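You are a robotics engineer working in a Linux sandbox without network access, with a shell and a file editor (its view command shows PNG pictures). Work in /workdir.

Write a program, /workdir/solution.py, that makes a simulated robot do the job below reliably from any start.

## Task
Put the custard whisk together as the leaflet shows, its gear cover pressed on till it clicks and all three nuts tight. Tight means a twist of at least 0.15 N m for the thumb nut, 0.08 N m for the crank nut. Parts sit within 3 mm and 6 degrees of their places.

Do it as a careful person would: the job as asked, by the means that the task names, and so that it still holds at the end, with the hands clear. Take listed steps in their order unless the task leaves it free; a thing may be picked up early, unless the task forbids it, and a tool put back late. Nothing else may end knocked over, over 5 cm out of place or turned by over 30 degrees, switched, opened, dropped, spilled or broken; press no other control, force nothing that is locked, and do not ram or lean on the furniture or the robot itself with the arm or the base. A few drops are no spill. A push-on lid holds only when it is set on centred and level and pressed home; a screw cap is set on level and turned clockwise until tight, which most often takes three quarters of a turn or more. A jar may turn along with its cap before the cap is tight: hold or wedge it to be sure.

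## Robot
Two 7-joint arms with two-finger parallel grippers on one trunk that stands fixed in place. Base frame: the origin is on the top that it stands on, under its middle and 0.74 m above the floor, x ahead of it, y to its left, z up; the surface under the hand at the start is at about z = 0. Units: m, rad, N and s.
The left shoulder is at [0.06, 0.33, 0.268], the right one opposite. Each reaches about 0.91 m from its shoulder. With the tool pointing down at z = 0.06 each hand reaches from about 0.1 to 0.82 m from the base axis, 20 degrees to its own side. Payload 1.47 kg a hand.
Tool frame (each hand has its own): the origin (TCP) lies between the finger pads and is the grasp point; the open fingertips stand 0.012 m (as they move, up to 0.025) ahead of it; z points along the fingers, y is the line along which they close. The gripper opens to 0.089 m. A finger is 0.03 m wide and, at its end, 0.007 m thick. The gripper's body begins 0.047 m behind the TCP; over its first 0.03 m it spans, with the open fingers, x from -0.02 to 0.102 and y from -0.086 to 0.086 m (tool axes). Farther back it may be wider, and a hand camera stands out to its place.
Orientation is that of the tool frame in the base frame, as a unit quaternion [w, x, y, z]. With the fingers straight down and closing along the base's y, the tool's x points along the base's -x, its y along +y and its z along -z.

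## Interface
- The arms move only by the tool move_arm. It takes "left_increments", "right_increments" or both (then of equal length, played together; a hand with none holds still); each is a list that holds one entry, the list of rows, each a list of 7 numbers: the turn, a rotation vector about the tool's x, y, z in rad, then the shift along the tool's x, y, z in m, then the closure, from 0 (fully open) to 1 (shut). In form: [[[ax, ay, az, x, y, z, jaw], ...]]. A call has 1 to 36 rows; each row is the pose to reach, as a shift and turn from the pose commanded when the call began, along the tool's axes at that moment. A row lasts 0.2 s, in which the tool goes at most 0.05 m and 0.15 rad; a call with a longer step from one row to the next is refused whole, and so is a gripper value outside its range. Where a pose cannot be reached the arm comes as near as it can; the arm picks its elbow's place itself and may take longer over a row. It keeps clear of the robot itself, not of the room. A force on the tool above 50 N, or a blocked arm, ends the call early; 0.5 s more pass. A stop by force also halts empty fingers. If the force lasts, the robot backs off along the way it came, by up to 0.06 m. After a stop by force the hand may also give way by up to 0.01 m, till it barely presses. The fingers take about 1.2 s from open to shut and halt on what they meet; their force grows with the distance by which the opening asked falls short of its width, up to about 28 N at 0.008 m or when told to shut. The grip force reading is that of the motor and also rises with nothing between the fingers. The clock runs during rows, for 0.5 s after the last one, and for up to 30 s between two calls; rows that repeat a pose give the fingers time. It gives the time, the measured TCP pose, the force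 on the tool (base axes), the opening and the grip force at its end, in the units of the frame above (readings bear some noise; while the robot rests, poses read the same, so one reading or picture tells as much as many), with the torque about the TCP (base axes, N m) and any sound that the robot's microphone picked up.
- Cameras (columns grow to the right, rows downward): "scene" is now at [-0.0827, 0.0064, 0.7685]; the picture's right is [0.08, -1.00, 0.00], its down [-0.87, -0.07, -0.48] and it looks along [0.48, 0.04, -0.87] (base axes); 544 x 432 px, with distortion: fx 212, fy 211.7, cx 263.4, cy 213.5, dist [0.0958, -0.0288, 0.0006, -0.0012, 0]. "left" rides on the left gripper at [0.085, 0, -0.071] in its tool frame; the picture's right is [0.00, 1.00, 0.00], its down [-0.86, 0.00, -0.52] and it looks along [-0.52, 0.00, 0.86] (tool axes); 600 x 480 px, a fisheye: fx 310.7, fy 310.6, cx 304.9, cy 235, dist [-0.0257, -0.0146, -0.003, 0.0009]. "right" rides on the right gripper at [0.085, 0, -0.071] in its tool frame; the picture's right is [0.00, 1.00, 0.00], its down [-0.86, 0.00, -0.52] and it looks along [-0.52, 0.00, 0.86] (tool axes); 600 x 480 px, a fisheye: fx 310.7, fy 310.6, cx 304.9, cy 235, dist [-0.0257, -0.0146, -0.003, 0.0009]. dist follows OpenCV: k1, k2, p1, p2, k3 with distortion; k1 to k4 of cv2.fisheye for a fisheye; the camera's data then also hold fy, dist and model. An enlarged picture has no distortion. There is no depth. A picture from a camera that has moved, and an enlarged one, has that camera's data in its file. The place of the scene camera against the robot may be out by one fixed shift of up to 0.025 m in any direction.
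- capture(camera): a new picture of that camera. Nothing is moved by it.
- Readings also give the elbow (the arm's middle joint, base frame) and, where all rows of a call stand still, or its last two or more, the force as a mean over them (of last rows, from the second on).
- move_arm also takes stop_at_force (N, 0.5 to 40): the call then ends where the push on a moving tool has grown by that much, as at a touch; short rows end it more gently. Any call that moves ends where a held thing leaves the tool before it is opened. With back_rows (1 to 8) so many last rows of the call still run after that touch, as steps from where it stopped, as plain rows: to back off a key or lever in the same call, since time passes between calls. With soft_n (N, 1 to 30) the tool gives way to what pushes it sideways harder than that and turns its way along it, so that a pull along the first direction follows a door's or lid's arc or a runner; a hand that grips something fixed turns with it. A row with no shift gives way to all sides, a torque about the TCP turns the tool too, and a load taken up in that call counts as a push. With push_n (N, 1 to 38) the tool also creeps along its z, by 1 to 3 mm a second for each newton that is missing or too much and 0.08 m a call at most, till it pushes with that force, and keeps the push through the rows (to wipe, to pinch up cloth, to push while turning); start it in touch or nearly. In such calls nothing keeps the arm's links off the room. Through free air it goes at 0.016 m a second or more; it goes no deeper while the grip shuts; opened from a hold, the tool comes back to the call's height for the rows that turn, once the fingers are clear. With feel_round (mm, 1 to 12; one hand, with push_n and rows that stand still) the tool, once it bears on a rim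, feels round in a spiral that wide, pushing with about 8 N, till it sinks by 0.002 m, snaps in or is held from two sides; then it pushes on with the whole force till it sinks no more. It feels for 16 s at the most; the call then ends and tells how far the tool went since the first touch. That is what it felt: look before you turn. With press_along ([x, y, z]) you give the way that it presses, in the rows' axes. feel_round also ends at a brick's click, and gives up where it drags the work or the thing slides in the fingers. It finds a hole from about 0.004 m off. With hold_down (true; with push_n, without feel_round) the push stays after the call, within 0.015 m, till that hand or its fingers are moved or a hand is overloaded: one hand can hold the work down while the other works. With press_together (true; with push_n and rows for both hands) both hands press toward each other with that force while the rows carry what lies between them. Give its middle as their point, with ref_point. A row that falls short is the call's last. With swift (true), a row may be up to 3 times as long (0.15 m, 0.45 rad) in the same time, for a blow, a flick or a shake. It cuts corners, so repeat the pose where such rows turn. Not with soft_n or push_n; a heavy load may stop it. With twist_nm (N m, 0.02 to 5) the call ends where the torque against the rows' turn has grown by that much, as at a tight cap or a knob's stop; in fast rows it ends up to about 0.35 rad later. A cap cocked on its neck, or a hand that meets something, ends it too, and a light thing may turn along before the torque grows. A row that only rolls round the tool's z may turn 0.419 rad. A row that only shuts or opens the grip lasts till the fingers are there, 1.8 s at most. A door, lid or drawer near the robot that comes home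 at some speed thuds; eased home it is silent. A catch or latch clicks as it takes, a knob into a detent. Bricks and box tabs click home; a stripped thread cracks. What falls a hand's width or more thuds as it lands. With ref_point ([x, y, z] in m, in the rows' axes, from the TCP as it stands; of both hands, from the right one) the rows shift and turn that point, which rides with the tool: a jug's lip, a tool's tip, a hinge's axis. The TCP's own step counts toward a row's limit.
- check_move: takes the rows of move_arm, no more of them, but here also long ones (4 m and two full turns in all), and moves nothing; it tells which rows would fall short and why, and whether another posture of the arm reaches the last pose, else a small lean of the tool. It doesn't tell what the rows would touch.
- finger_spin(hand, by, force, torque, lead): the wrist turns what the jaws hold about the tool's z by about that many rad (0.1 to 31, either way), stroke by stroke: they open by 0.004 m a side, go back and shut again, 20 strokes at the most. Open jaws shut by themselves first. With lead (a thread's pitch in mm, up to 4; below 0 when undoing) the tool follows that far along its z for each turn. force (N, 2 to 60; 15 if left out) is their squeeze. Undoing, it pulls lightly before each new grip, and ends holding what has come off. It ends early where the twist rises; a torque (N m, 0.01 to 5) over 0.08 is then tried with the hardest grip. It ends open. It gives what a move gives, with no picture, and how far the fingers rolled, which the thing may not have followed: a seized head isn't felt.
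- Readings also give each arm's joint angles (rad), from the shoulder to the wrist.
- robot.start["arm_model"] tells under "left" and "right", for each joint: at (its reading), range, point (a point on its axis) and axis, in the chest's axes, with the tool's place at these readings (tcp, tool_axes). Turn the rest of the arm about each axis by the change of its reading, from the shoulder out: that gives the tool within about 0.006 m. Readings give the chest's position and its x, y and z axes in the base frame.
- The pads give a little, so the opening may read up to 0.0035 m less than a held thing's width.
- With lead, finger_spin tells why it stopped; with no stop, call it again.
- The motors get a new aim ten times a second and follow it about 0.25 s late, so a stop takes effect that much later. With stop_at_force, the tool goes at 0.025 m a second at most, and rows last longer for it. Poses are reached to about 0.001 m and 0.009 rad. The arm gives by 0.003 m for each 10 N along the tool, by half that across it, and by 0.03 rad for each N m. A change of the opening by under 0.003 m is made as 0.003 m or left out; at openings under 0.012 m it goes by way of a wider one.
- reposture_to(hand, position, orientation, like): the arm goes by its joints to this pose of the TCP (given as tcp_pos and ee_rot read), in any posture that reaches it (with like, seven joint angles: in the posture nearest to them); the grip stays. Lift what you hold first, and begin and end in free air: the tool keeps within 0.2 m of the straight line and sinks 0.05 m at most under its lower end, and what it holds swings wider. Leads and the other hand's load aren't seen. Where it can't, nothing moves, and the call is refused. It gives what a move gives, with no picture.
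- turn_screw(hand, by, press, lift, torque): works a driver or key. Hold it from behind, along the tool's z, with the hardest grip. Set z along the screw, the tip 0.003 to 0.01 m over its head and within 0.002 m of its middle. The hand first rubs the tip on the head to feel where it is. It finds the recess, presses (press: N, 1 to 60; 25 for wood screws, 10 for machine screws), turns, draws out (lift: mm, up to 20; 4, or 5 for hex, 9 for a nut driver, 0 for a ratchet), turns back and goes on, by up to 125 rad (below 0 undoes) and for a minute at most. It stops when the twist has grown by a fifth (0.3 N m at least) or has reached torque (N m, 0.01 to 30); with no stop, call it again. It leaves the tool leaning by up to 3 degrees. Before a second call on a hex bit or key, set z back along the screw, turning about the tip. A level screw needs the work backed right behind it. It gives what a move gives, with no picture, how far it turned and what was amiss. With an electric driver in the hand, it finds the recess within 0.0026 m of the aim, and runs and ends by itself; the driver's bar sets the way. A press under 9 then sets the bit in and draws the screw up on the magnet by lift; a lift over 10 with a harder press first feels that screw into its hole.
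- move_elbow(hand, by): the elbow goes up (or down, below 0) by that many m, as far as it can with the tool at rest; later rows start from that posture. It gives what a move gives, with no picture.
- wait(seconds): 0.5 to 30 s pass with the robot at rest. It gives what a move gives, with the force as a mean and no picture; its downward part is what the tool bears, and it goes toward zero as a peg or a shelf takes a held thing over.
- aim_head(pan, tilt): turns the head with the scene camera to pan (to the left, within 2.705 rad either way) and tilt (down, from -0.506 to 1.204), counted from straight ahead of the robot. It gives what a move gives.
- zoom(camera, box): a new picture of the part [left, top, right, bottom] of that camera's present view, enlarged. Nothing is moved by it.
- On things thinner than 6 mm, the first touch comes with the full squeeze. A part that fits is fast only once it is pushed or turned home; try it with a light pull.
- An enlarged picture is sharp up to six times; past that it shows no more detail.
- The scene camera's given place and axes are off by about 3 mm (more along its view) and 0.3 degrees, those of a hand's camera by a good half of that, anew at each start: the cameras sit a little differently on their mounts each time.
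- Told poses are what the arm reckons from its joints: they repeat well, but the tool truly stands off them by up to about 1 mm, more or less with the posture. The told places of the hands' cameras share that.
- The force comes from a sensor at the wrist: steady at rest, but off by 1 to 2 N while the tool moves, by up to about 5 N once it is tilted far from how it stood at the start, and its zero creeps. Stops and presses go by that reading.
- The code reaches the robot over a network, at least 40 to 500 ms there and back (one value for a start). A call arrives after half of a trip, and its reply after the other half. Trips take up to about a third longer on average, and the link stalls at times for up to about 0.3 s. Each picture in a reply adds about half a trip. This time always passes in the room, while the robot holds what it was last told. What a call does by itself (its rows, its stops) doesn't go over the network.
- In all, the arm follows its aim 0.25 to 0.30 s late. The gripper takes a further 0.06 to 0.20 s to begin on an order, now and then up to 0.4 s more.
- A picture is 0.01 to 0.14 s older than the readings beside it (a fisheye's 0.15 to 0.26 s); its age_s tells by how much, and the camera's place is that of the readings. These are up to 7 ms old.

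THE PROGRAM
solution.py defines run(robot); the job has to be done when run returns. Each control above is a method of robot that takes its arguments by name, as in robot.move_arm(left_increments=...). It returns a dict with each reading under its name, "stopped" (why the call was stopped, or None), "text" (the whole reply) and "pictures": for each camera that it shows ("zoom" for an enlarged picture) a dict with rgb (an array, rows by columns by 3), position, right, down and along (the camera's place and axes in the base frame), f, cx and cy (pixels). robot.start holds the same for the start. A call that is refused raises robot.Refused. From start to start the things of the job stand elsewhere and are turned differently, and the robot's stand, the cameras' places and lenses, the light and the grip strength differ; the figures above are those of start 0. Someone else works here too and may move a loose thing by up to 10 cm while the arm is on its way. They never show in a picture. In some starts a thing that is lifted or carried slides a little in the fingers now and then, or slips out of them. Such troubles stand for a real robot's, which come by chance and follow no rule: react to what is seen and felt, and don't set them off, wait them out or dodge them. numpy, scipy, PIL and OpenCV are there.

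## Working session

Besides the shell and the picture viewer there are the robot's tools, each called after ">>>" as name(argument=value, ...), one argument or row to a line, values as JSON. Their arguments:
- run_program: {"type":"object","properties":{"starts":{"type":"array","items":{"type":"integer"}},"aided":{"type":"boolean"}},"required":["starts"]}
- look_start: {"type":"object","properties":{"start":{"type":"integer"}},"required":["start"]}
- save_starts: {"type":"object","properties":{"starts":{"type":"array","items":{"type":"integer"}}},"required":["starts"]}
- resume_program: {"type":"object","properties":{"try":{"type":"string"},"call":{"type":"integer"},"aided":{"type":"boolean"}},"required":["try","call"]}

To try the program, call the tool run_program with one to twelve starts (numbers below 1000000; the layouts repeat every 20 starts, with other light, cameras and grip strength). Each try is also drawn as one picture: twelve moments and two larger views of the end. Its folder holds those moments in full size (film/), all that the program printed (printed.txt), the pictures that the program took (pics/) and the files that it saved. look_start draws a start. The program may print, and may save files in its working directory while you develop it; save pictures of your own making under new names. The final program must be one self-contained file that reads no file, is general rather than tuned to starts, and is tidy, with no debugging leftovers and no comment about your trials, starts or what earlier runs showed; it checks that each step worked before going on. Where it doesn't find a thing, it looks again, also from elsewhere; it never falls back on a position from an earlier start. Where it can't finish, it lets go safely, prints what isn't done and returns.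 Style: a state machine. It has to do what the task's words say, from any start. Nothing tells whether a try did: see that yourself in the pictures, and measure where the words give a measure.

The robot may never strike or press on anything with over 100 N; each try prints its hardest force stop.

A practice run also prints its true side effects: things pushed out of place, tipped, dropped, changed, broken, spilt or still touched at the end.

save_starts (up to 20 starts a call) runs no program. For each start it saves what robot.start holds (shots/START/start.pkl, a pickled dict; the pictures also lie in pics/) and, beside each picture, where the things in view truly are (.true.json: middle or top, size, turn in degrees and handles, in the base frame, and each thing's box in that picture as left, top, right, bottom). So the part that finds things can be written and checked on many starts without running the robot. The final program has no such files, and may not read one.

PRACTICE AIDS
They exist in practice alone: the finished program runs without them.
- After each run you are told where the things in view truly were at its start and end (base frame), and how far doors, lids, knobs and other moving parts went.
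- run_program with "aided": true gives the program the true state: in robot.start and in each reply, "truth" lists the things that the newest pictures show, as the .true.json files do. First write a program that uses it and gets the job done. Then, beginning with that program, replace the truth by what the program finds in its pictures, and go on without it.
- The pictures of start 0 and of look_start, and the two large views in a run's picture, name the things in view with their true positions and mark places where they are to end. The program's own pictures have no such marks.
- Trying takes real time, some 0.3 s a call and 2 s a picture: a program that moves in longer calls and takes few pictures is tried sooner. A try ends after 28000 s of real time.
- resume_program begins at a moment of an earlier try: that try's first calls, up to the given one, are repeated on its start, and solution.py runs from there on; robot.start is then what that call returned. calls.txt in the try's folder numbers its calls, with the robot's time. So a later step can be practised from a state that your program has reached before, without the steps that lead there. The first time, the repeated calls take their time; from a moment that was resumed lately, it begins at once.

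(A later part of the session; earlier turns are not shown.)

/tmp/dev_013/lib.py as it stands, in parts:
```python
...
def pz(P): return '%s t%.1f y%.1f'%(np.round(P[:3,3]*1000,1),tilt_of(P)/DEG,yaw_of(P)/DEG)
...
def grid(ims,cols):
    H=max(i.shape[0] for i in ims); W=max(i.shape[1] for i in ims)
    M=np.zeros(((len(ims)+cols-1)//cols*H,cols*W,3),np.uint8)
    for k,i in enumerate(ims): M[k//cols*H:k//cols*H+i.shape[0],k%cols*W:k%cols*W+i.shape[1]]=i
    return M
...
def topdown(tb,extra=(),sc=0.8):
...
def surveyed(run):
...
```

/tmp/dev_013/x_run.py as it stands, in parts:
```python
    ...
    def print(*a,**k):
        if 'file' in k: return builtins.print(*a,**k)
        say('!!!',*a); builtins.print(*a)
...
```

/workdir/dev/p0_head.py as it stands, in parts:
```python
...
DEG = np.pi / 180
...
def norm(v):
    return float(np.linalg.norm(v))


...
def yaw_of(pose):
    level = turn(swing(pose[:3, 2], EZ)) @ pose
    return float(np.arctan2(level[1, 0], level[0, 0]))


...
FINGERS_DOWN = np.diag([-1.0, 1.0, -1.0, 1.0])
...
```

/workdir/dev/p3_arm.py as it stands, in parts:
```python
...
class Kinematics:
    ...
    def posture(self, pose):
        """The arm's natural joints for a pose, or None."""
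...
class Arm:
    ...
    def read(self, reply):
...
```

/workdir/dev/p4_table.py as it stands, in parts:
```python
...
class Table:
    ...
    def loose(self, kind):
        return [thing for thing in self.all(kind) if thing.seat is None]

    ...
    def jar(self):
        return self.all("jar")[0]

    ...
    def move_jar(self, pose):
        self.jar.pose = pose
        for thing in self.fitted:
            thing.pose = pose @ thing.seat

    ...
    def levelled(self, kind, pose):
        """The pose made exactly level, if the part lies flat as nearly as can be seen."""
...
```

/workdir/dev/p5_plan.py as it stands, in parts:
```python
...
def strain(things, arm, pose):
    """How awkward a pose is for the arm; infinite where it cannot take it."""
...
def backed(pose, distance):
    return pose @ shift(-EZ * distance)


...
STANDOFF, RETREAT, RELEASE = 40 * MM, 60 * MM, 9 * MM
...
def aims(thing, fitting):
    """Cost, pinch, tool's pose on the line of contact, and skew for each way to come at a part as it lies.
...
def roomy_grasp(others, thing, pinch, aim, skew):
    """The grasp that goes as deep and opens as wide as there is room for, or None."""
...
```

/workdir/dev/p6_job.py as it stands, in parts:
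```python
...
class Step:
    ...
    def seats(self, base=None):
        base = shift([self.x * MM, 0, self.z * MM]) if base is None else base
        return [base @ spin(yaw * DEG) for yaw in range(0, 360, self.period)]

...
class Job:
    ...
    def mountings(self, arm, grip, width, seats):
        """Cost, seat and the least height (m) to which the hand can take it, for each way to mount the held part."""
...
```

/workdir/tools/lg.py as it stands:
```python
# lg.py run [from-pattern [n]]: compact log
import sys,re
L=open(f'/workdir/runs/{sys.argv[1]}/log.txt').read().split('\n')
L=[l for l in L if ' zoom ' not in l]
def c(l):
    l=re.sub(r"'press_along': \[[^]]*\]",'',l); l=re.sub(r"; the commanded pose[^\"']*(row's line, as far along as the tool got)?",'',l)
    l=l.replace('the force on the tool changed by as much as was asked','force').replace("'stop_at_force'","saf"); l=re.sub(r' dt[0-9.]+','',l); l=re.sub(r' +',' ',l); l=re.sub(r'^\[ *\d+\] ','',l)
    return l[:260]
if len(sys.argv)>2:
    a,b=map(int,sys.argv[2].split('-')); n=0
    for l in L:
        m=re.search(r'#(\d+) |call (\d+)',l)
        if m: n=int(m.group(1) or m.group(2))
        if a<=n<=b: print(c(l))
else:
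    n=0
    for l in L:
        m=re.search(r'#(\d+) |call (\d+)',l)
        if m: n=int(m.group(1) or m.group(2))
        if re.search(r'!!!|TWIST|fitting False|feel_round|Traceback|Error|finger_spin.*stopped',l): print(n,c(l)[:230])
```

```bash
cd /workdir && export OMP_NUM_THREADS=1 OPENBLAS_NUM_THREADS=1; cat > /tmp/t1.py <<'F'
exec(open('/workdir/dev/lib.py').read())
def upto(run,kind,skip=0):
    job=surveyed(run); tb=job.table
    for step in job.steps:
        job.step=step; L=tb.loose(step.kind)
        if not L: continue
        job.thing=L[0]
        if step.kind==kind:
            if not skip: return job
            skip-=1
        job.thing.seat=step.seats()[0]; tb.move_jar(tb.jar.pose)
def why(run,kind,skip=0):
    job=upto(run,kind,skip); tb=job.table; thing=job.thing; thing.pose=tb.levelled(kind,thing.pose); print(run,kind,pz(thing.pose),'jar',pz(tb.jar.pose))
    others=[o for o in tb.things if o is not thing]; n=0
    for (cost,pinch,aim,skew),arm in itertools.product(aims(thing,True),job.arms):
        if skew or abs(aim[0,3])>1e-3 or abs(aim[1,3])>1e-3: continue
        g=roomy_grasp(others,thing,pinch,aim,skew); pose=thing.pose@aim
        if norm((pose[:3,3]-arm.kinematics.shoulder)[:2])>0.68: continue
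        if g is None: print(' ',arm.side,'yaw %.0f'%(yaw_of(pose@FINGERS_DOWN)/DEG),'no room'); continue
        P=thing.pose@g.pose; j=arm.kinematics.posture(P)
        print(' ',arm.side,'yaw %.0f'%(yaw_of(pose@FINGERS_DOWN)/DEG),[round(strain(others,arm,backed(P,b)),2) for b in (0,STANDOFF)],j,'mount',[round(m[0],2) for m in job.mountings(arm,g.grip,g.width,job.step.seats())][:4])
        n+=1
        if n>7: break
    return job
J=[why('013_start21','crank'),why('013_start21','thumb nut'),why('013_start33','bridge'),why('013_start28','crank nut')]
cv2.imwrite('/workdir/v/a.png',grid([topdown(j.table,sc=0.55) for j in J],2))
print(J[0].arms[1].kinematics.limits)
F
timeout 300 python3 -u /tmp/t1.py
```

```text
013_start21 crank [ 276.6 -366.5    0.7] t0.0 y-11.1 jar [237.5  88.3  -0.1] t0.2 y11.8
  right yaw -11 [inf, inf] [-0.24 -0.38  0.11  3.12  0.11  0.4   3.1 ] mount [np.float64(0.97), np.float64(0.97)]
  right yaw 169 [inf, inf] [-0.17 -0.38  0.    3.13  0.01  0.4   0.02] mount [np.float64(0.97), np.float64(0.97)]
013_start21 thumb nut [152.9 473.8   8.6] t0.0 y-0.5 jar [237.5  88.3  -0.1] t0.2 y11.8
  left yaw -4 [inf, inf] [-1.   -0.8   0.02  3.29  0.02  0.65  2.07] mount [np.float64(1.01), np.float64(1.01), np.float64(1.16), np.float64(1.16)]
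  left yaw 11 [inf, inf] [-1.   -0.8   0.02  3.29  0.02  0.65  2.33] mount [np.float64(1.01), np.float64(1.16), np.float64(1.16), np.float64(1.16)]
  left yaw 26 no room
  left yaw 41 no room
  left yaw 56 [inf, inf] [-1.03 -0.8   0.09  3.29  0.11  0.65  3.08] mount [np.float64(1.16), np.float64(1.16), np.float64(1.16), np.float64(1.16)]
  left yaw 71 no room
  left yaw 86 no room
  left yaw 101 [inf, inf] [-0.99 -0.8  -0.01  3.29 -0.01  0.65 -2.36] mount [np.float64(1.16), np.float64(1.16), np.float64(1.16), np.float64(1.16)]
  left yaw 116 [inf, inf] [-0.99 -0.8  -0.01  3.29 -0.02  0.65 -2.1 ] mount [np.float64(1.16), np.float64(1.16), np.float64(1.16), np.float64(1.08)]
  left yaw 131 [inf, inf] [-0.99 -0.8  -0.01  3.29 -0.02  0.65 -1.84] mount [np.float64(1.16), np.float64(1.16), np.float64(1.08), np.float64(1.01)]
  left yaw 146 [inf, inf] [-0.99 -0.8  -0.01  3.29 -0.02  0.65 -1.57] mount [np.float64(1.16), np.float64(1.08), np.float64(1.01), np.float64(1.01)]
  left yaw 161 [inf, inf] [-0.99 -0.8  -0.01  3.29 -0.02  0.65 -1.31] mount [np.float64(1.08), np.float64(1.01), np.float64(1.01), np.float64(1.16)]
013_start33 bridge [321.2 404.5   6.7] t1.1 y95.0 jar [308.3  35.3   0.5] t0.2 y87.2
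  left yaw 95 no room
  left yaw -85 no room
013_start28 crank nut [234.3 -66.8  -1.9] t16.4 y-4.2 jar [413.3 101.6   1.4] t0.1 y101.2
  left yaw -166 no room
  right yaw -166 no room
  left yaw -151 no room
  right yaw -151 no room
  left yaw -136 no room
  right yaw -136 no room
  left yaw -121 no room
  right yaw -121 no room
  left yaw -106 no room
  right yaw -106 no room
  left yaw -91 no room
  right yaw -91 no room
  left yaw -76 no room
  right yaw -76 no room
  left yaw -61 no room
  right yaw -61 no room
  left yaw -46 no room
  right yaw -46 no room
  left yaw -31 no room
  right yaw -31 no room
  left yaw -16 no room
  right yaw -16 no room
  left yaw -1 no room
  right yaw -1 no room
  left yaw 14 no room
  right yaw 14 no room
  left yaw 29 no room
  right yaw 29 no room
  left yaw 44 no room
  right yaw 44 no room
  left yaw 59 no room
  right yaw 59 no room
  left yaw 74 no room
  right yaw 74 no room
  left yaw 89 no room
  right yaw 89 no room
  left yaw 104 no room
  right yaw 104 no room
  left yaw 119 no room
  right yaw 119 no room
  left yaw 134 no room
  right yaw 134 no room
  left yaw 149 no room
  right yaw 149 no room
  left yaw 164 no room
  right yaw 164 no room
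  left yaw 179 no room
  right yaw 179 no room
[[-3.05  3.05]
 [-2.02  2.06]
 [-3.05  3.05]
 [-0.05  3.16]
 [-3.05  3.05]
 [-1.66  3.11]
 [-3.05  3.05]]
```

View /workdir/v/a.png

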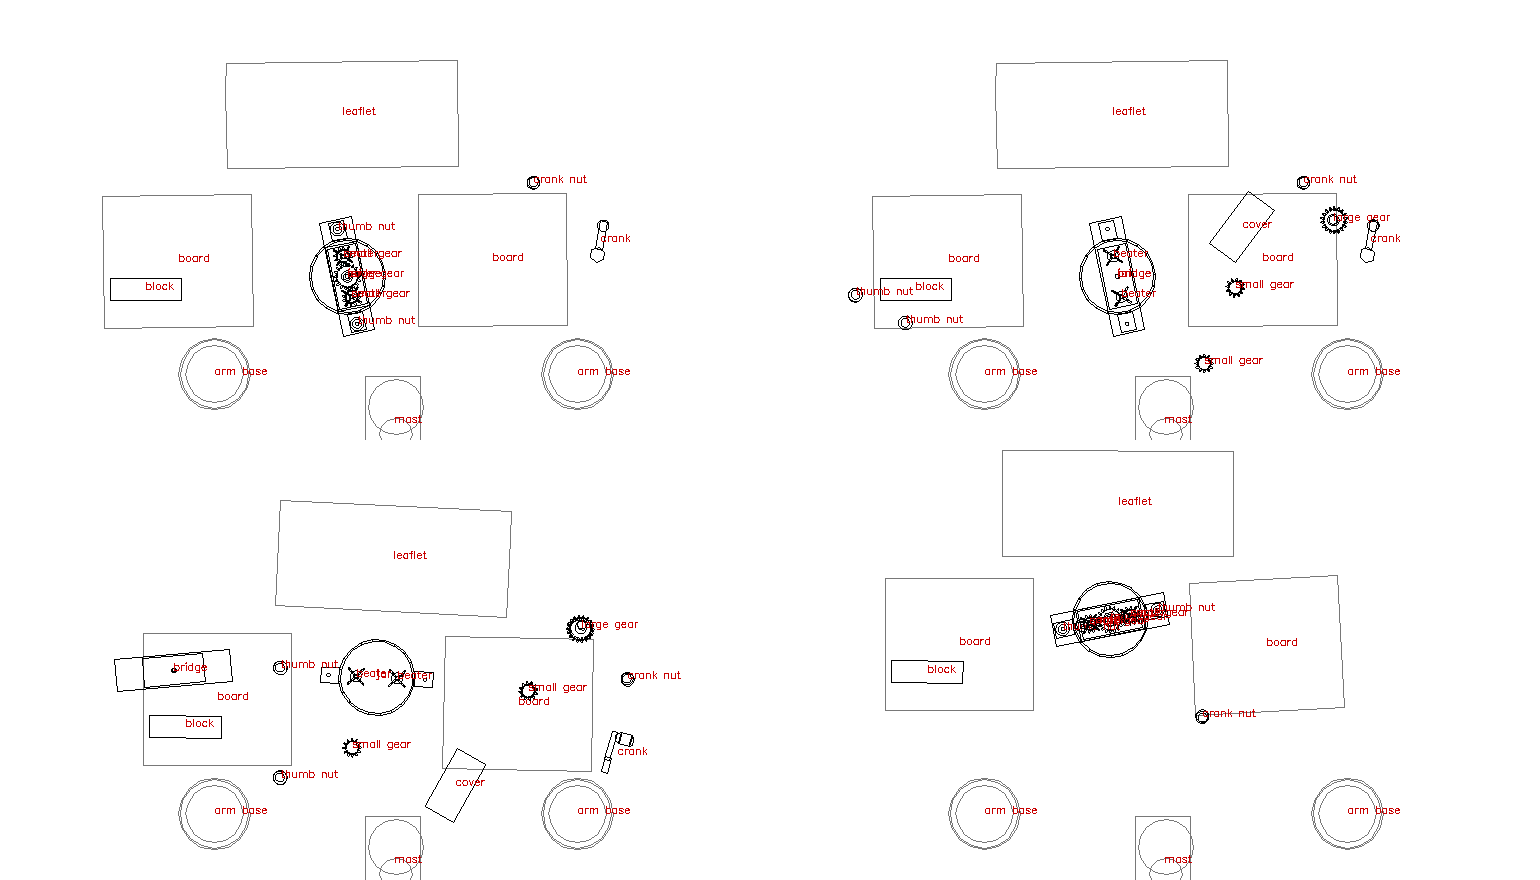

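>>> run_program(
  starts=[29,33,37,39,21,24,28,22,25,26],
)

```text
start 29: the program ran to its end; ended at 747 s after 352 calls; force stops 0; side effects: none; picture: runs/015_start29/film.png
truly, at the start (base frame, m): whisk jar middle [0.384, 0.047, 0.053], turned -89.0 degrees; whisk bridge middle [0.406, 0.435, 0.041], turned 75.0 degrees; beater middle [0.454, 0.248, 0.025], turned 80.0 degrees; small gear middle [0.19, -0.04, 0.006], turned -136.0 degrees; beater middle [0.312, 0.371, 0.061], turned 90.0 degrees; small gear middle [0.327, -0.216, 0.016], turned 108.0 degrees; large gear middle [0.413, -0.4, 0.026], turned 126.0 degrees; crank middle [0.505, -0.384, 0.026], turned 1.0 degrees; thumb nut middle [0.268, 0.104, 0.009], turned 173.0 degrees; thumb nut middle [0.404, 0.205, 0.011], turned -49.0 degrees; gear cover middle [0.437, -0.214, 0.023], turned 173.0 degrees; crank nut middle [0.5, -0.299, 0.011], turned -93.0 degrees; whisk leaflet middle [0.612, 0.074, 0.133], turned -88.0 degrees; gear board middle [0.366, -0.255, 0.005], turned -92.0 degrees; beater board middle [0.362, 0.356, 0.014], turned -90.0 degrees; yoke board middle [0.585, -0.24, 0.683], turned -90.0 degrees
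truly, at the end (base frame, m): whisk jar middle [0.379, 0.054, 0.053], turned -93.0 degrees; whisk bridge middle [0.38, 0.054, 0.113], turned -93.0 degrees; beater middle [0.382, 0.091, 0.061], turned -95.0 degrees; small gear middle [0.382, 0.091, 0.102], turned -94.0 degrees; beater middle [0.377, 0.016, 0.061], turned 3.0 degrees; small gear middle [0.377, 0.017, 0.102], turned 177.0 degrees; large gear middle [0.38, 0.054, 0.114], turned 27.0 degrees; crank middle [0.381, 0.079, 0.138], turned 87.0 degrees; thumb nut middle [0.374, -0.034, 0.107], turned 45.0 degrees; thumb nut middle [0.384, 0.142, 0.107], turned 91.0 degrees; gear cover middle [0.38, 0.054, 0.105], turned -93.0 degrees; crank nut middle [0.38, 0.054, 0.146], turned 84.0 degrees; gear board middle [0.366, -0.255, 0.005], turned -92.0 degrees; beater board middle [0.362, 0.356, 0.014], turned -90.0 degrees
The whisk is together.

start 33: the program ran to its end; ended at 887 s after 460 calls; force stops 0; side effects: cw lock is still touched; picture: runs/015_start33/film.png
truly, at the start (base frame, m): whisk jar middle [0.309, 0.035, 0.053], turned -93.0 degrees; whisk bridge middle [0.322, 0.405, 0.041], turned -85.0 degrees; beater middle [0.389, 0.237, 0.019], turned -180.0 degrees; small gear middle [0.181, 0.08, 0.006], turned -134.0 degrees; beater middle [0.218, 0.34, 0.061], turned 90.0 degrees; small gear middle [0.286, -0.241, 0.016], turned -97.0 degrees; large gear middle [0.401, -0.336, 0.023], turned 7.0 degrees; crank middle [0.171, -0.403, 0.012], turned -17.0 degrees; thumb nut middle [0.326, 0.21, 0.019], turned -3.0 degrees; thumb nut middle [0.127, 0.211, 0.009], turned 144.0 degrees; gear cover middle [0.114, -0.108, 0.019], turned 150.0 degrees; crank nut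 middle [0.305, -0.423, 0.008], turned -26.0 degrees; whisk leaflet middle [0.524, 0.005, 0.133], turned -93.0 degrees; gear board middle [0.261, -0.223, 0.005], turned -91.0 degrees; yoke board middle [0.485, -0.24, 0.683], turned -90.0 degrees; clamp nut middle [0.387, -0.135, 0.68], turned 90.0 degrees
truly, at the end (base frame, m): whisk jar middle [0.309, 0.036, 0.053], turned -92.0 degrees; whisk bridge middle [0.309, 0.035, 0.113], turned -92.0 degrees; beater middle [0.31, 0.073, 0.061], turned 3.0 degrees; small gear middle [0.31, 0.073, 0.102], turned -180.0 degrees; beater middle [0.308, -0.002, 0.061], turned -2.0 degrees; small gear middle [0.307, -0.003, 0.102], turned -3.0 degrees; large gear middle [0.309, 0.035, 0.114], turned -31.0 degrees; crank middle [0.28, -0.452, 0.02], turned 178.0 degrees; thumb nut middle [0.306, -0.052, 0.107], turned 134.0 degrees; thumb nut middle [0.312, 0.124, 0.107], turned -176.0 degrees; gear cover middle [0.309, 0.035, 0.105], turned 89.0 degrees; crank nut middle [0.306, -0.423, 0.008], turned -26.0 degrees; gear board middle [0.261, -0.223, 0.005], turned -91.0 degrees; beater board middle [0.268, 0.325, 0.014], turned -90.0 degrees
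bridge: the bridge cannot be taken as it lies
thumb nut: the right arm has no clear way
thumb nut: the right arm has no clear way
thumb nut: the right arm has no clear way
crank: the hand met something on its way down
crank: the hand met something on its way down
crank: the hand met something on its way down
crank: the hand met something on its way down
crank: the hand met something on its way down
crank: the hand met something on its way down
dev stop

start 37: the program ran to its end; ended at 726 s after 350 calls; force stops 0; side effects: none; picture: runs/015_start37/film.png
truly, at the start (base frame, m): whisk jar middle [0.31, 0.052, 0.053], turned 172.0 degrees; whisk bridge middle [0.451, 0.37, 0.04], turned -179.0 degrees; beater middle [0.485, 0.305, 0.051], turned 5.0 degrees; small gear middle [0.274, -0.145, 0.016], turned -106.0 degrees; beater middle [0.302, 0.277, 0.025], turned 39.0 degrees; small gear middle [0.285, -0.203, 0.016], turned -67.0 degrees; large gear middle [0.28, -0.398, 0.018], turned -15.0 degrees; crank middle [0.144, -0.179, 0.012], turned 82.0 degrees; thumb nut middle [0.163, -0.036, 0.009], turned -14.0 degrees; thumb nut middle [0.272, 0.484, 0.009], turned 157.0 degrees; gear cover middle [0.435, -0.258, 0.022], turned -32.0 degrees; crank nut middle [0.29, -0.097, 0.018], turned 136.0 degrees; whisk leaflet middle [0.567, 0.059, 0.133], turned -89.0 degrees; gear board middle [0.309, -0.218, 0.005], turned -93.0 degrees; beater board middle [0.308, 0.316, 0.014], turned -92.0 degrees; basket board middle [0.535, 0.34, 0.665], turned -90.0 degrees
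truly, at the end (base frame, m): whisk jar middle [0.31, 0.052, 0.053], turned 172.0 degrees; whisk bridge middle [0.31, 0.053, 0.113], turned 172.0 degrees; beater middle [0.347, 0.047, 0.061], turned -104.0 degrees; small gear middle [0.273, 0.058, 0.102], turned -6.0 degrees; beater middle [0.273, 0.057, 0.061], turned 88.0 degrees; small gear middle [0.347, 0.048, 0.102], turned 171.0 degrees; large gear middle [0.311, 0.053, 0.114], turned 52.0 degrees; crank middle [0.336, 0.049, 0.138], turned -8.0 degrees; thumb nut middle [0.223, 0.064, 0.107], turned 6.0 degrees; thumb nut middle [0.397, 0.04, 0.107], turned 25.0 degrees; gear cover middle [0.31, 0.053, 0.105], turned 172.0 degrees; crank nut middle [0.31, 0.053, 0.146], turned 78.0 degrees; gear board middle [0.309, -0.218, 0.005], turned -93.0 degrees; beater board middle [0.308, 0.316, 0.014], turned -92.0 degrees
bridge: the bridge is not where it was
The whisk is together.

start 39: the program ran to its end; ended at 863 s after 410 calls; force stops 0; side effects: none; picture: runs/015_start39/film.png
truly, at the start (base frame, m): whisk jar middle [0.397, 0.01, 0.053], turned -100.0 degrees; whisk bridge middle [0.419, 0.393, 0.041], turned -177.0 degrees; beater middle [0.216, 0.357, 0.022], turned 2.0 degrees; small gear middle [0.27, -0.162, 0.016], turned -77.0 degrees; beater middle [0.331, 0.26, 0.025], turned -99.0 degrees; small gear middle [0.318, -0.293, 0.016], turned -143.0 degrees; large gear middle [0.355, -0.372, 0.028], turned 159.0 degrees; crank middle [0.466, -0.343, 0.03], turned 32.0 degrees; thumb nut middle [0.281, 0.185, 0.019], turned 95.0 degrees; thumb nut middle [0.263, 0.433, 0.012], turned -168.0 degrees; gear cover middle [0.424, -0.212, 0.023], turned -89.0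 degrees; crank nut middle [0.407, -0.463, 0.008], turned 11.0 degrees; gear board middle [0.36, -0.273, 0.005], turned -89.0 degrees; whisk leaflet middle [0.623, 0.021, 0.133], turned -92.0 degrees; beater board middle [0.356, 0.29, 0.014], turned -81.0 degrees
truly, at the end (base frame, m): whisk jar middle [0.397, 0.01, 0.053], turned -100.0 degrees; whisk bridge middle [0.397, 0.009, 0.113], turned 80.0 degrees; beater middle [0.39, -0.027, 0.061], turned -16.0 degrees; small gear middle [0.403, 0.047, 0.102], turned -100.0 degrees; beater middle [0.403, 0.047, 0.061], turned -10.0 degrees; small gear middle [0.39, -0.028, 0.102], turned -12.0 degrees; large gear middle [0.397, 0.01, 0.114], turned -160.0 degrees; crank middle [0.401, 0.035, 0.138], turned 80.0 degrees; thumb nut middle [0.382, -0.077, 0.107], turned -28.0 degrees; thumb nut middle [0.413, 0.096, 0.107], turned 128.0 degrees; gear cover middle [0.397, 0.009, 0.105], turned 80.0 degrees; crank nut middle [0.397, 0.009, 0.146], turned 83.0 degrees; gear board middle [0.36, -0.273, 0.005], turned -89.0 degrees; beater board middle [0.356, 0.29, 0.014], turned -81.0 degrees
beater: the beater does not lie as it did
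The whisk is together.

start 21: the program ran to its end; ended at 767 s after 382 calls; force stops 0; side effects: none; picture: runs/015_start21/film.png
truly, at the start (base frame, m): whisk jar middle [0.239, 0.089, 0.053], turned 12.0 degrees; whisk bridge middle [0.397, 0.476, 0.04], turned -9.0 degrees; beater middle [0.188, 0.239, 0.051], turned 164.0 degrees; small gear middle [0.08, -0.068, 0.006], turned 165.0 degrees; beater middle [0.231, 0.382, 0.061], turned 126.0 degrees; small gear middle [0.218, -0.124, 0.016], turned 96.0 degrees; large gear middle [0.341, -0.304, 0.028], turned -160.0 degrees; crank middle [0.303, -0.37, 0.02], turned -11.0 degrees; thumb nut middle [0.155, 0.473, 0.019], turned 96.0 degrees; thumb nut middle [0.205, 0.564, 0.009], turned 91.0 degrees; gear cover middle [0.328, -0.137, 0.023], turned 143.0 degrees; crank nut middle [0.409, -0.248, 0.008], turned 63.0 degrees; whisk leaflet middle [0.531, 0.097, 0.133], turned -89.0 degrees; beater board middle [0.265, 0.396, 0.014], turned -89.0 degrees; basket board middle [0.485, 0.39, 0.665], turned -90.0 degrees; strainer disc middle [0.41, 0.315, 0.68], turned 90.0 degrees
truly, at the end (base frame, m): whisk jar middle [0.239, 0.089, 0.053], turned 11.0 degrees; whisk bridge middle [0.239, 0.089, 0.113], turned 11.0 degrees; beater middle [0.202, 0.082, 0.061], turned -169.0 degrees; small gear middle [0.275, 0.096, 0.102], turned -167.0 degrees; beater middle [0.275, 0.096, 0.061], turned 106.0 degrees; small gear middle [0.202, 0.082, 0.102], turned 101.0 degrees; large gear middle [0.238, 0.089, 0.114], turned -110.0 degrees; crank middle [0.213, 0.085, 0.138], turned -170.0 degrees; thumb nut middle [0.152, 0.072, 0.107], turned 42.0 degrees; thumb nut middle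 [0.325, 0.107, 0.107], turned -47.0 degrees; gear cover middle [0.239, 0.089, 0.105], turned -169.0 degrees; crank nut middle [0.239, 0.089, 0.146], turned 3.0 degrees; beater board middle [0.265, 0.396, 0.014], turned -89.0 degrees; gear board middle [0.268, -0.175, 0.005], turned -90.0 degrees; basket board middle [0.485, 0.39, 0.665], turned -90.0 degrees
beater: the beater is not where it was
small gear: the fingers did not close on it as they should
small gear: the small gear is not where it was
The whisk is together.

start 24: the program ran to its end; ended at 1042 s after 447 calls; force stops 0; side effects: none; picture: runs/015_start24/film.png
truly, at the start (base frame, m): whisk jar middle [0.409, 0.104, 0.053], turned -103.0 degrees; whisk bridge middle [0.219, 0.496, 0.039], turned 74.0 degrees; beater middle [0.222, 0.171, 0.051], turned 108.0 degrees; small gear middle [0.537, -0.177, 0.006], turned -103.0 degrees; beater middle [0.347, 0.375, 0.025], turned 28.0 degrees; small gear middle [0.343, -0.185, 0.016], turned -95.0 degrees; large gear middle [0.386, -0.077, 0.028], turned 153.0 degrees; crank middle [0.41, -0.348, 0.02], turned 102.0 degrees; thumb nut middle [0.508, 0.35, 0.009], turned -103.0 degrees; thumb nut middle [0.451, 0.311, 0.019], turned -99.0 degrees; gear cover middle [0.194, -0.103, 0.013], turned 97.0 degrees; crank nut middle [0.199, 0.005, 0.008], turned -154.0 degrees; gear board middle [0.368, -0.175, 0.005], turned -90.0 degrees; whisk leaflet middle [0.624, 0.128, 0.133], turned -90.0 degrees; beater board middle [0.347, 0.386, 0.014], turned -94.0 degrees
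truly, at the end (base frame, m): whisk jar middle [0.409, 0.111, 0.053], turned -106.0 degrees; whisk bridge middle [0.409, 0.112, 0.113], turned 74.0 degrees; beater middle [0.399, 0.075, 0.061], turned 164.0 degrees; small gear middle [0.42, 0.147, 0.102], turned -18.0 degrees; beater middle [0.42, 0.147, 0.061], turned 67.0 degrees; small gear middle [0.399, 0.075, 0.102], turned -16.0 degrees; large gear middle [0.41, 0.112, 0.114], turned -106.0 degrees; crank middle [0.403, 0.087, 0.138], turned -106.0 degrees; thumb nut middle [0.433, 0.196, 0.107], turned 136.0 degrees; thumb nut middle [0.385, 0.027, 0.107], turned -141.0 degrees; gear cover middle [0.409, 0.112, 0.105], turned 74.0 degrees; crank nut middle [0.409, 0.112, 0.146], turned 163.0 degrees; beater board middle [0.347, 0.386, 0.014], turned -94.0 degrees; gear board middle [0.368, -0.175, 0.005], turned -90.0 degrees
beater: it does not go into its seat
cover: the cover does not lie as it did
cover: the cover is not where it was
The whisk is together.

start 28: the program ran to its end; ended at 720 s after 326 calls; force stops 0; side effects: none; picture: runs/015_start28/film.png
truly, at the start (base frame, m): whisk jar middle [0.413, 0.101, 0.053], turned -79.0 degrees; whisk bridge middle [0.51, 0.439, 0.04], turned -11.0 degrees; beater middle [0.417, 0.292, 0.025], turned 8.0 degrees; small gear middle [0.434, -0.309, 0.016], turned 69.0 degrees; beater middle [0.389, 0.35, 0.025], turned 8.0 degrees; small gear middle [0.339, -0.166, 0.016], turned 172.0 degrees; large gear middle [0.301, -0.281, 0.028], turned 78.0 degrees; crank middle [0.411, -0.124, 0.03], turned 80.0 degrees; thumb nut middle [0.52, 0.343, 0.009], turned 157.0 degrees; thumb nut middle [0.214, 0.256, 0.009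], turned -91.0 degrees; gear cover middle [0.513, -0.213, 0.018], turned -87.0 degrees; crank nut middle [0.243, -0.068, 0.018], turned -163.0 degrees; gear board middle [0.368, -0.186, 0.005], turned -87.0 degrees; whisk leaflet middle [0.621, 0.087, 0.133], turned -90.0 degrees; beater board middle [0.368, 0.375, 0.014], turned -90.0 degrees
truly, at the end (base frame, m): whisk jar middle [0.413, 0.101, 0.053], turned -79.0 degrees; whisk bridge middle [0.412, 0.101, 0.113], turned -79.0 degrees; beater middle [0.405, 0.137, 0.061], turned 17.0 degrees; small gear middle [0.42, 0.064, 0.102], turned -170.0 degrees; beater middle [0.42, 0.064, 0.061], turned -85.0 degrees; small gear middle [0.405, 0.137, 0.102], turned -78.0 degrees; large gear middle [0.412, 0.101, 0.114], turned 42.0 degrees; crank middle [0.407, 0.127, 0.138], turned 102.0 degrees; thumb nut middle [0.43, 0.014, 0.107], turned -97.0 degrees; thumb nut middle [0.396, 0.187, 0.107], turned -40.0 degrees; gear cover middle [0.412, 0.101, 0.105], turned 101.0 degrees; crank nut middle [0.412, 0.101, 0.146], turned -154.0 degrees; beater board middle [0.368, 0.375, 0.014], turned -90.0 degrees; gear board middle [0.368, -0.186, 0.005], turned -87.0 degrees
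The whisk is together.

start 22: the program ran to its end; ended at 964 s after 399 calls; force stops 0; side effects: none; picture: runs/015_start22/film.png
truly, at the start (base frame, m): whisk jar middle [0.369, 0.054, 0.053], turned 90.0 degrees; whisk bridge middle [0.476, 0.401, 0.041], turned -145.0 degrees; beater middle [0.229, 0.266, 0.051], turned 136.0 degrees; small gear middle [0.286, -0.299, 0.016], turned -91.0 degrees; beater middle [0.315, 0.354, 0.061], turned 91.0 degrees; small gear middle [0.355, -0.259, 0.016], turned -35.0 degrees; large gear middle [0.524, -0.24, 0.018], turned -3.0 degrees; crank middle [0.369, -0.422, 0.02], turned -179.0 degrees; thumb nut middle [0.226, 0.385, 0.009], turned -19.0 degrees; thumb nut middle [0.256, 0.055, 0.009], turned 112.0 degrees; gear cover middle [0.234, -0.147, 0.022], turned -127.0 degrees; crank nut middle [0.458, -0.294, 0.018], turned -13.0 degrees; whisk leaflet middle [0.615, 0.055, 0.133], turned -92.0 degrees; gear board middle [0.36, -0.226, 0.005], turned -89.0 degrees; beater board middle [0.365, 0.34, 0.014], turned -89.0 degrees
truly, at the end (base frame, m): whisk jar middle [0.369, 0.054, 0.053], turned 91.0 degrees; whisk bridge middle [0.37, 0.054, 0.113], turned 91.0 degrees; beater middle [0.369, 0.016, 0.061], turned 84.0 degrees; small gear middle [0.369, 0.091, 0.102], turned -91.0 degrees; beater middle [0.369, 0.091, 0.061], turned 83.0 degrees; small gear middle [0.369, 0.016, 0.102], turned 0.0 degrees; large gear middle [0.37, 0.054, 0.114], turned 90.0 degrees; crank middle [0.37, 0.028, 0.138], turned -90.0 degrees; thumb nut middle [0.37, -0.034, 0.107], turned -162.0 degrees; thumb nut middle [0.368, 0.142, 0.107], turned -39.0 degrees; gear cover middle [0.37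, 0.054, 0.105], turned -89.0 degrees; crank nut middle [0.37, 0.054, 0.146], turned -3.0 degrees; beater board middle [0.365, 0.34, 0.014], turned -89.0 degrees; gear board middle [0.36, -0.226, 0.005], turned -89.0 degrees
bridge: the left arm did not get where it was sent (stopped in row 5 (left hand): the held thing left the tool; the commanded pose is now the measured one)
bridge: the bridge is not where it was
bridge: the left arm did not get where it was sent (stopped in row 9 (left hand): the held thing left the tool; the commanded pose is now the measured one)
bridge: the bridge is not where it was
cover: the cover does not lie as it did
cover: the cover is not where it was
The whisk is together.

start 25: the program ran to its end; ended at 817 s after 337 calls; force stops 0; side effects: none; picture: runs/015_start25/film.png
truly, at the start (base frame, m): whisk jar middle [0.371, 0.206, 0.053], turned -90.0 degrees; whisk bridge middle [0.468, 0.507, 0.04], turned -20.0 degrees; beater middle [0.237, 0.374, 0.025], turned 36.0 degrees; small gear middle [0.492, -0.192, 0.015], turned -36.0 degrees; beater middle [0.307, 0.413, 0.025], turned 60.0 degrees; small gear middle [0.318, -0.133, 0.016], turned 17.0 degrees; large gear middle [0.219, 0.11, 0.018], turned -163.0 degrees; crank middle [0.225, 0.003, 0.026], turned -168.0 degrees; thumb nut middle [0.222, 0.586, 0.019], turned -42.0 degrees; thumb nut middle [0.486, 0.261, 0.009], turned 25.0 degrees; gear cover middle [0.431, -0.057, 0.023], turned -102.0 degrees; crank nut middle [0.397, -0.171, 0.018], turned 72.0 degrees; gear board middle [0.368, -0.075, 0.005], turned -90.0 degrees; whisk leaflet middle [0.622, 0.179, 0.133], turned -90.0 degrees; beater board middle [0.334, 0.468, 0.014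], turned -86.0 degrees
truly, at the end (base frame, m): whisk jar middle [0.371, 0.207, 0.053], turned -96.0 degrees; whisk bridge middle [0.372, 0.207, 0.113], turned -96.0 degrees; beater middle [0.368, 0.17, 0.061], turned -98.0 degrees; small gear middle [0.376, 0.244, 0.102], turned 83.0 degrees; beater middle [0.375, 0.244, 0.061], turned 169.0 degrees; small gear middle [0.368, 0.17, 0.102], turned 82.0 degrees; large gear middle [0.372, 0.207, 0.114], turned -35.0 degrees; crank middle [0.375, 0.233, 0.138], turned 85.0 degrees; thumb nut middle [0.38, 0.295, 0.107], turned 163.0 degrees; thumb nut middle [0.362, 0.119, 0.107], turned 148.0 degrees; gear cover middle [0.372, 0.207, 0.105], turned -96.0 degrees; crank nut middle [0.372, 0.207, 0.146], turned 69.0 degrees; beater board middle [0.334, 0.468, 0.014], turned -86.0 degrees
The whisk is together.

start 26: the program ran to its end; ended at 816 s after 374 calls; force stops 0; side effects: cw cover is still touched; picture: runs/015_start26/film.png
truly, at the start (base frame, m): whisk jar middle [0.332, -0.007, 0.053], turned 97.0 degrees; whisk bridge middle [0.426, 0.42, 0.041], turned 7.0 degrees; beater middle [0.212, 0.38, 0.019], turned -19.0 degrees; small gear middle [0.427, -0.372, 0.016], turned -21.0 degrees; beater middle [0.367, 0.294, 0.025], turned 105.0 degrees; small gear middle [0.31, -0.246, 0.016], turned 45.0 degrees; large gear middle [0.431, -0.44, 0.018], turned 156.0 degrees; crank middle [0.388, -0.179, 0.03], turned 87.0 degrees; thumb nut middle [0.301, 0.196, 0.019], turned -22.0 degrees; thumb nut middle [0.237, 0.445, 0.009], turned -37.0 degrees; gear cover middle [0.189, -0.226, 0.018], turned -103.0 degrees; crank nut middle [0.309, -0.355, 0.018], turned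 169.0 degrees; whisk leaflet middle [0.626, 0.059, 0.133], turned -91.0 degrees; gear board middle [0.351, -0.276, 0.005], turned -89.0 degrees; beater board middle [0.352, 0.295, 0.014], turned -82.0 degrees
truly, at the end (base frame, m): whisk jar middle [0.331, -0.007, 0.053], turned 97.0 degrees; whisk bridge middle [0.331, -0.006, 0.113], turned -83.0 degrees; beater middle [0.326, 0.031, 0.061], turned -173.0 degrees; small gear middle [0.326, 0.032, 0.102], turned 7.0 degrees; beater middle [0.342, -0.041, 0.06], turned -176.0 degrees; small gear middle [0.334, -0.044, 0.104], turned -86.0 degrees; large gear middle [0.331, -0.006, 0.114], turned -23.0 degrees; crank middle [0.388, -0.179, 0.03], turned 87.0 degrees; thumb nut middle [0.342, -0.094, 0.107], turned -149.0 degrees; thumb nut middle [0.32, 0.08, 0.107], turned 157.0 degrees; gear cover middle [0.193, -0.227, 0.018], turned -114.0 degrees; crank nut middle [0.309, -0.355, 0.018], turned 169.0 degrees; gear board middle [0.351, -0.276, 0.005], turned -89.0 degrees
large gear: the large gear is not where it was
cover: the fingers did not close on it as they should
cover: the fingers did not close on it as they should
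cover: the fingers did not close on it as they should
cover: the right arm has no clear way
cover: the fingers did not close on it as they should
cover: the fingers did not close on it as they should
cover: the fingers did not close on it as they should
dev stop
```

```bash
cd /workdir; for s in 33 26 22 21 24 37 39; do echo "== $s"; python3 tools/lg.py 015_start$s | cut -c1-200; done; grep -l CRASH runs/015*/log.txt
```

```text
== 33
82 !!! bridge: the bridge cannot be taken as it lies
175 !!! thumb nut: the right arm has no clear way
209 !!! thumb nut: the right arm has no clear way
243 !!! thumb nut: the right arm has no clear way
245 plan left fitting False cost 0.92 open 32 pitch 30 [131.8 209.5 31.2] t150.0 y155.0
384 plan right fitting False cost 0.63 open 39 pitch 50 [ 195.9 -424.2 30.8] t139.3 y-101.9
408 !!! crank: the hand met something on its way down
418 !!! crank: the hand met something on its way down
428 !!! crank: the hand met something on its way down
440 !!! crank: the hand met something on its way down
450 !!! crank: the hand met something on its way down
460 !!! crank: the hand met something on its way down
460 !!! dev stop
== 26
99 #99 L 3 {'push_n': 10, 'feel_round': 2.5, } [330.6 -8.6 112.1] F [0.3 0. 5. ] M [ 0.11 0.06 -0.7 ] op58.0 q7 -0.54 ['the left tool went since the first touch: [-0.0022, 0.0002, -0.0076]']
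134 plan left fitting False cost 0.84 open 43 pitch 20 [244. 448.9 30.6] t160.0 y-146.4
202 #202 R 3 {'push_n': 10, 'feel_round': 2.5, } [335.3 -48.2 125.7] F [0.3 0.1 0.7] M [ 0.06 -0.14 -0.01] op33.2 q7 1.37 ['the right tool went since the first touch: [-0.0019, -0.0042, -0.0116]', 'st
235 !!! large gear: the large gear is not where it was
273 !!! cover: the fingers did not close on it as they should
292 !!! cover: the fingers did not close on it as they should
315 !!! cover: the fingers did not close on it as they should
324 !!! cover: the right arm has no clear way
336 !!! cover: the fingers did not close on it as they should
354 !!! cover: the fingers did not close on it as they should
374 !!! cover: the fingers did not close on it as they should
374 !!! dev stop
== 22
85 !!! bridge: the left arm did not get where it was sent (stopped in row 5 (left hand): the held thing left the tool
87 !!! bridge: the bridge is not where it was
102 !!! bridge: the left arm did not get where it was sent (stopped in row 9 (left hand): the held thing left the tool
104 !!! bridge: the bridge is not where it was
156 plan left fitting False cost 0.26 open 43 pitch 20 [228.9 383.4 30.5] t160.0 y-175.6
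312 !!! cover: the cover does not lie as it did
319 !!! cover: the cover is not where it was
399 !!! The whisk is together.
== 21
57 !!! beater: the beater is not where it was
106 plan left fitting False cost 0.88 open 43 pitch 20 [162.6 475.9 41.1] t160.0 y-166.6
199 plan right fitting False cost 0.97 open 51 pitch 10 [ 84. -68.8 28.6] t170.0 y164.8
226 !!! small gear: the fingers did not close on it as they should
235 !!! small gear: the small gear is not where it was
317 plan right fitting False cost 0.51 open 42 pitch 10 [ 282.5 -366.2 29.2] t170.0 y168.5
382 !!! The whisk is together.
== 24
52 plan left fitting False cost 0.13 open 26 pitch 90 [385.5 394.6 46.4] t179.1 y-152.3
92 #92 L 3 {'push_n': 10, 'feel_round': 2.5, } [402.3 134. 101. ] F [0.3 1.8 6.6] M [0.24 0.07 0.12] op8.1 q7 1.74 ['the left tool went since the first touch: [-0.0016, -0.0014, -0.0011]']
92 !!! beater: it does not go into its seat
104 #104 L 3 {'push_n': 10, 'feel_round': 2.5, } [404.2 136. 99.8] F [3.3 1. 8. ] M [ 0.19 -0.19 0.08] op8.1 q7 1.75 ['the left tool went since the first touch: [0.001, 0.0005, -0.0007]']
110 plan left fitting False cost 0.92 open 76 pitch 10 [221.1 498.6 31.1] t167.2 y-7.5
168 #168 L 3 {'push_n': 10, 'feel_round': 2.5, } [389.6 18.9 128.5] F [ 0.3 -0.9 0.3] M [ 0.06 -0.01 -0.02] op24.9 q7 2.05 ['the left tool went since the first touch: [-0.0014, 0.0008, -0.0056]', 'sto
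177 plan left fitting False cost 0.75 open 43 pitch -170 [504.3 353.8 28.8] t170.0 y-52.2
197 plan left fitting False cost 0.13 open 43 pitch 90 [441.5 405.4 43.7] t179.4 y-92.3
217 plan left fitting False cost 0.13 open 43 pitch -90 [440.9 408.7 43.1] t179.1 y-119.9
236 plan left fitting False cost 0.13 open 43 pitch -60 [450.7 412. 40.4] t149.7 y-150.2
271 #271 L 3 {'push_n': 10, 'feel_round': 2.5, } [430.6 197.7 128.5] F [ 1.3 -5. 8.2] M [ 0.06 0.02 -0.01] op24.9 q7 1.44 ['the left tool went since the first touch: [0.0017, 0.0074, -0.0009]']
358 !!! cover: the cover does not lie as it did
362 !!! cover: the cover is not where it was
447 !!! The whisk is together.
== 37
84 !!! bridge: the bridge is not where it was
273 plan left fitting False cost 0.13 open 39 pitch -90 [ 140.8 -147.1 30.3] t178.1 y155.6
340 #340 R 3 {'push_n': 10, 'feel_round': 2.5, } [312.8 52.8 168.9] F [-0.6 0.3 -0.5] M [-0.07 -0.06 0. ] op22.8 q7 0.81 ['the right tool went since the first touch: [-0.0008, -0.0009, -0.005]', 'stop
350 !!! The whisk is together.
== 39
34 plan left fitting False cost 0.95 open 26 pitch 120 [257.3 345.5 57.2] t173.5 y163.0
75 #75 R 3 {'push_n': 10, 'feel_round': 2.5, } [381.1 -18.5 98.2] F [-1.3 1.2 5.3] M [ 0.03 -0.01 0.03] op8.1 q7 2.63 ['the right tool went since the first touch: [0.0007, -0.0002, -0.0004]']
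86 plan right fitting False cost 0.80 open 26 pitch -90 [324.2 216.9 46.9] t178.7 y-98.6
112 !!! beater: the beater does not lie as it did
187 #187 L 3 {'push_n': 10, 'feel_round': 2.5, } [397.5 8.9 104.2] F [-0.4 0.2 0.3] M [0.06 0. 0.04] op58.0 q7 -0.99 ['the left tool went since the first touch: [0.0001, -0.0001, -0.0171]', 'stopped i
218 plan left fitting False cost 0.74 open 43 pitch -60 [259.9 445.4 30.9] t149.9 y-77.5
401 #401 R 3 {'push_n': 10, 'feel_round': 2.5, } [395.9 9.4 167.2] F [ 1.7 3.4 -0.5] M [ 0.02 -0.13 -0.03] op22.4 q7 -0.93 ['the right tool went since the first touch: [-0.0014, -0.0019, 0.0004]', 'st
410 !!! The whisk is together.
```

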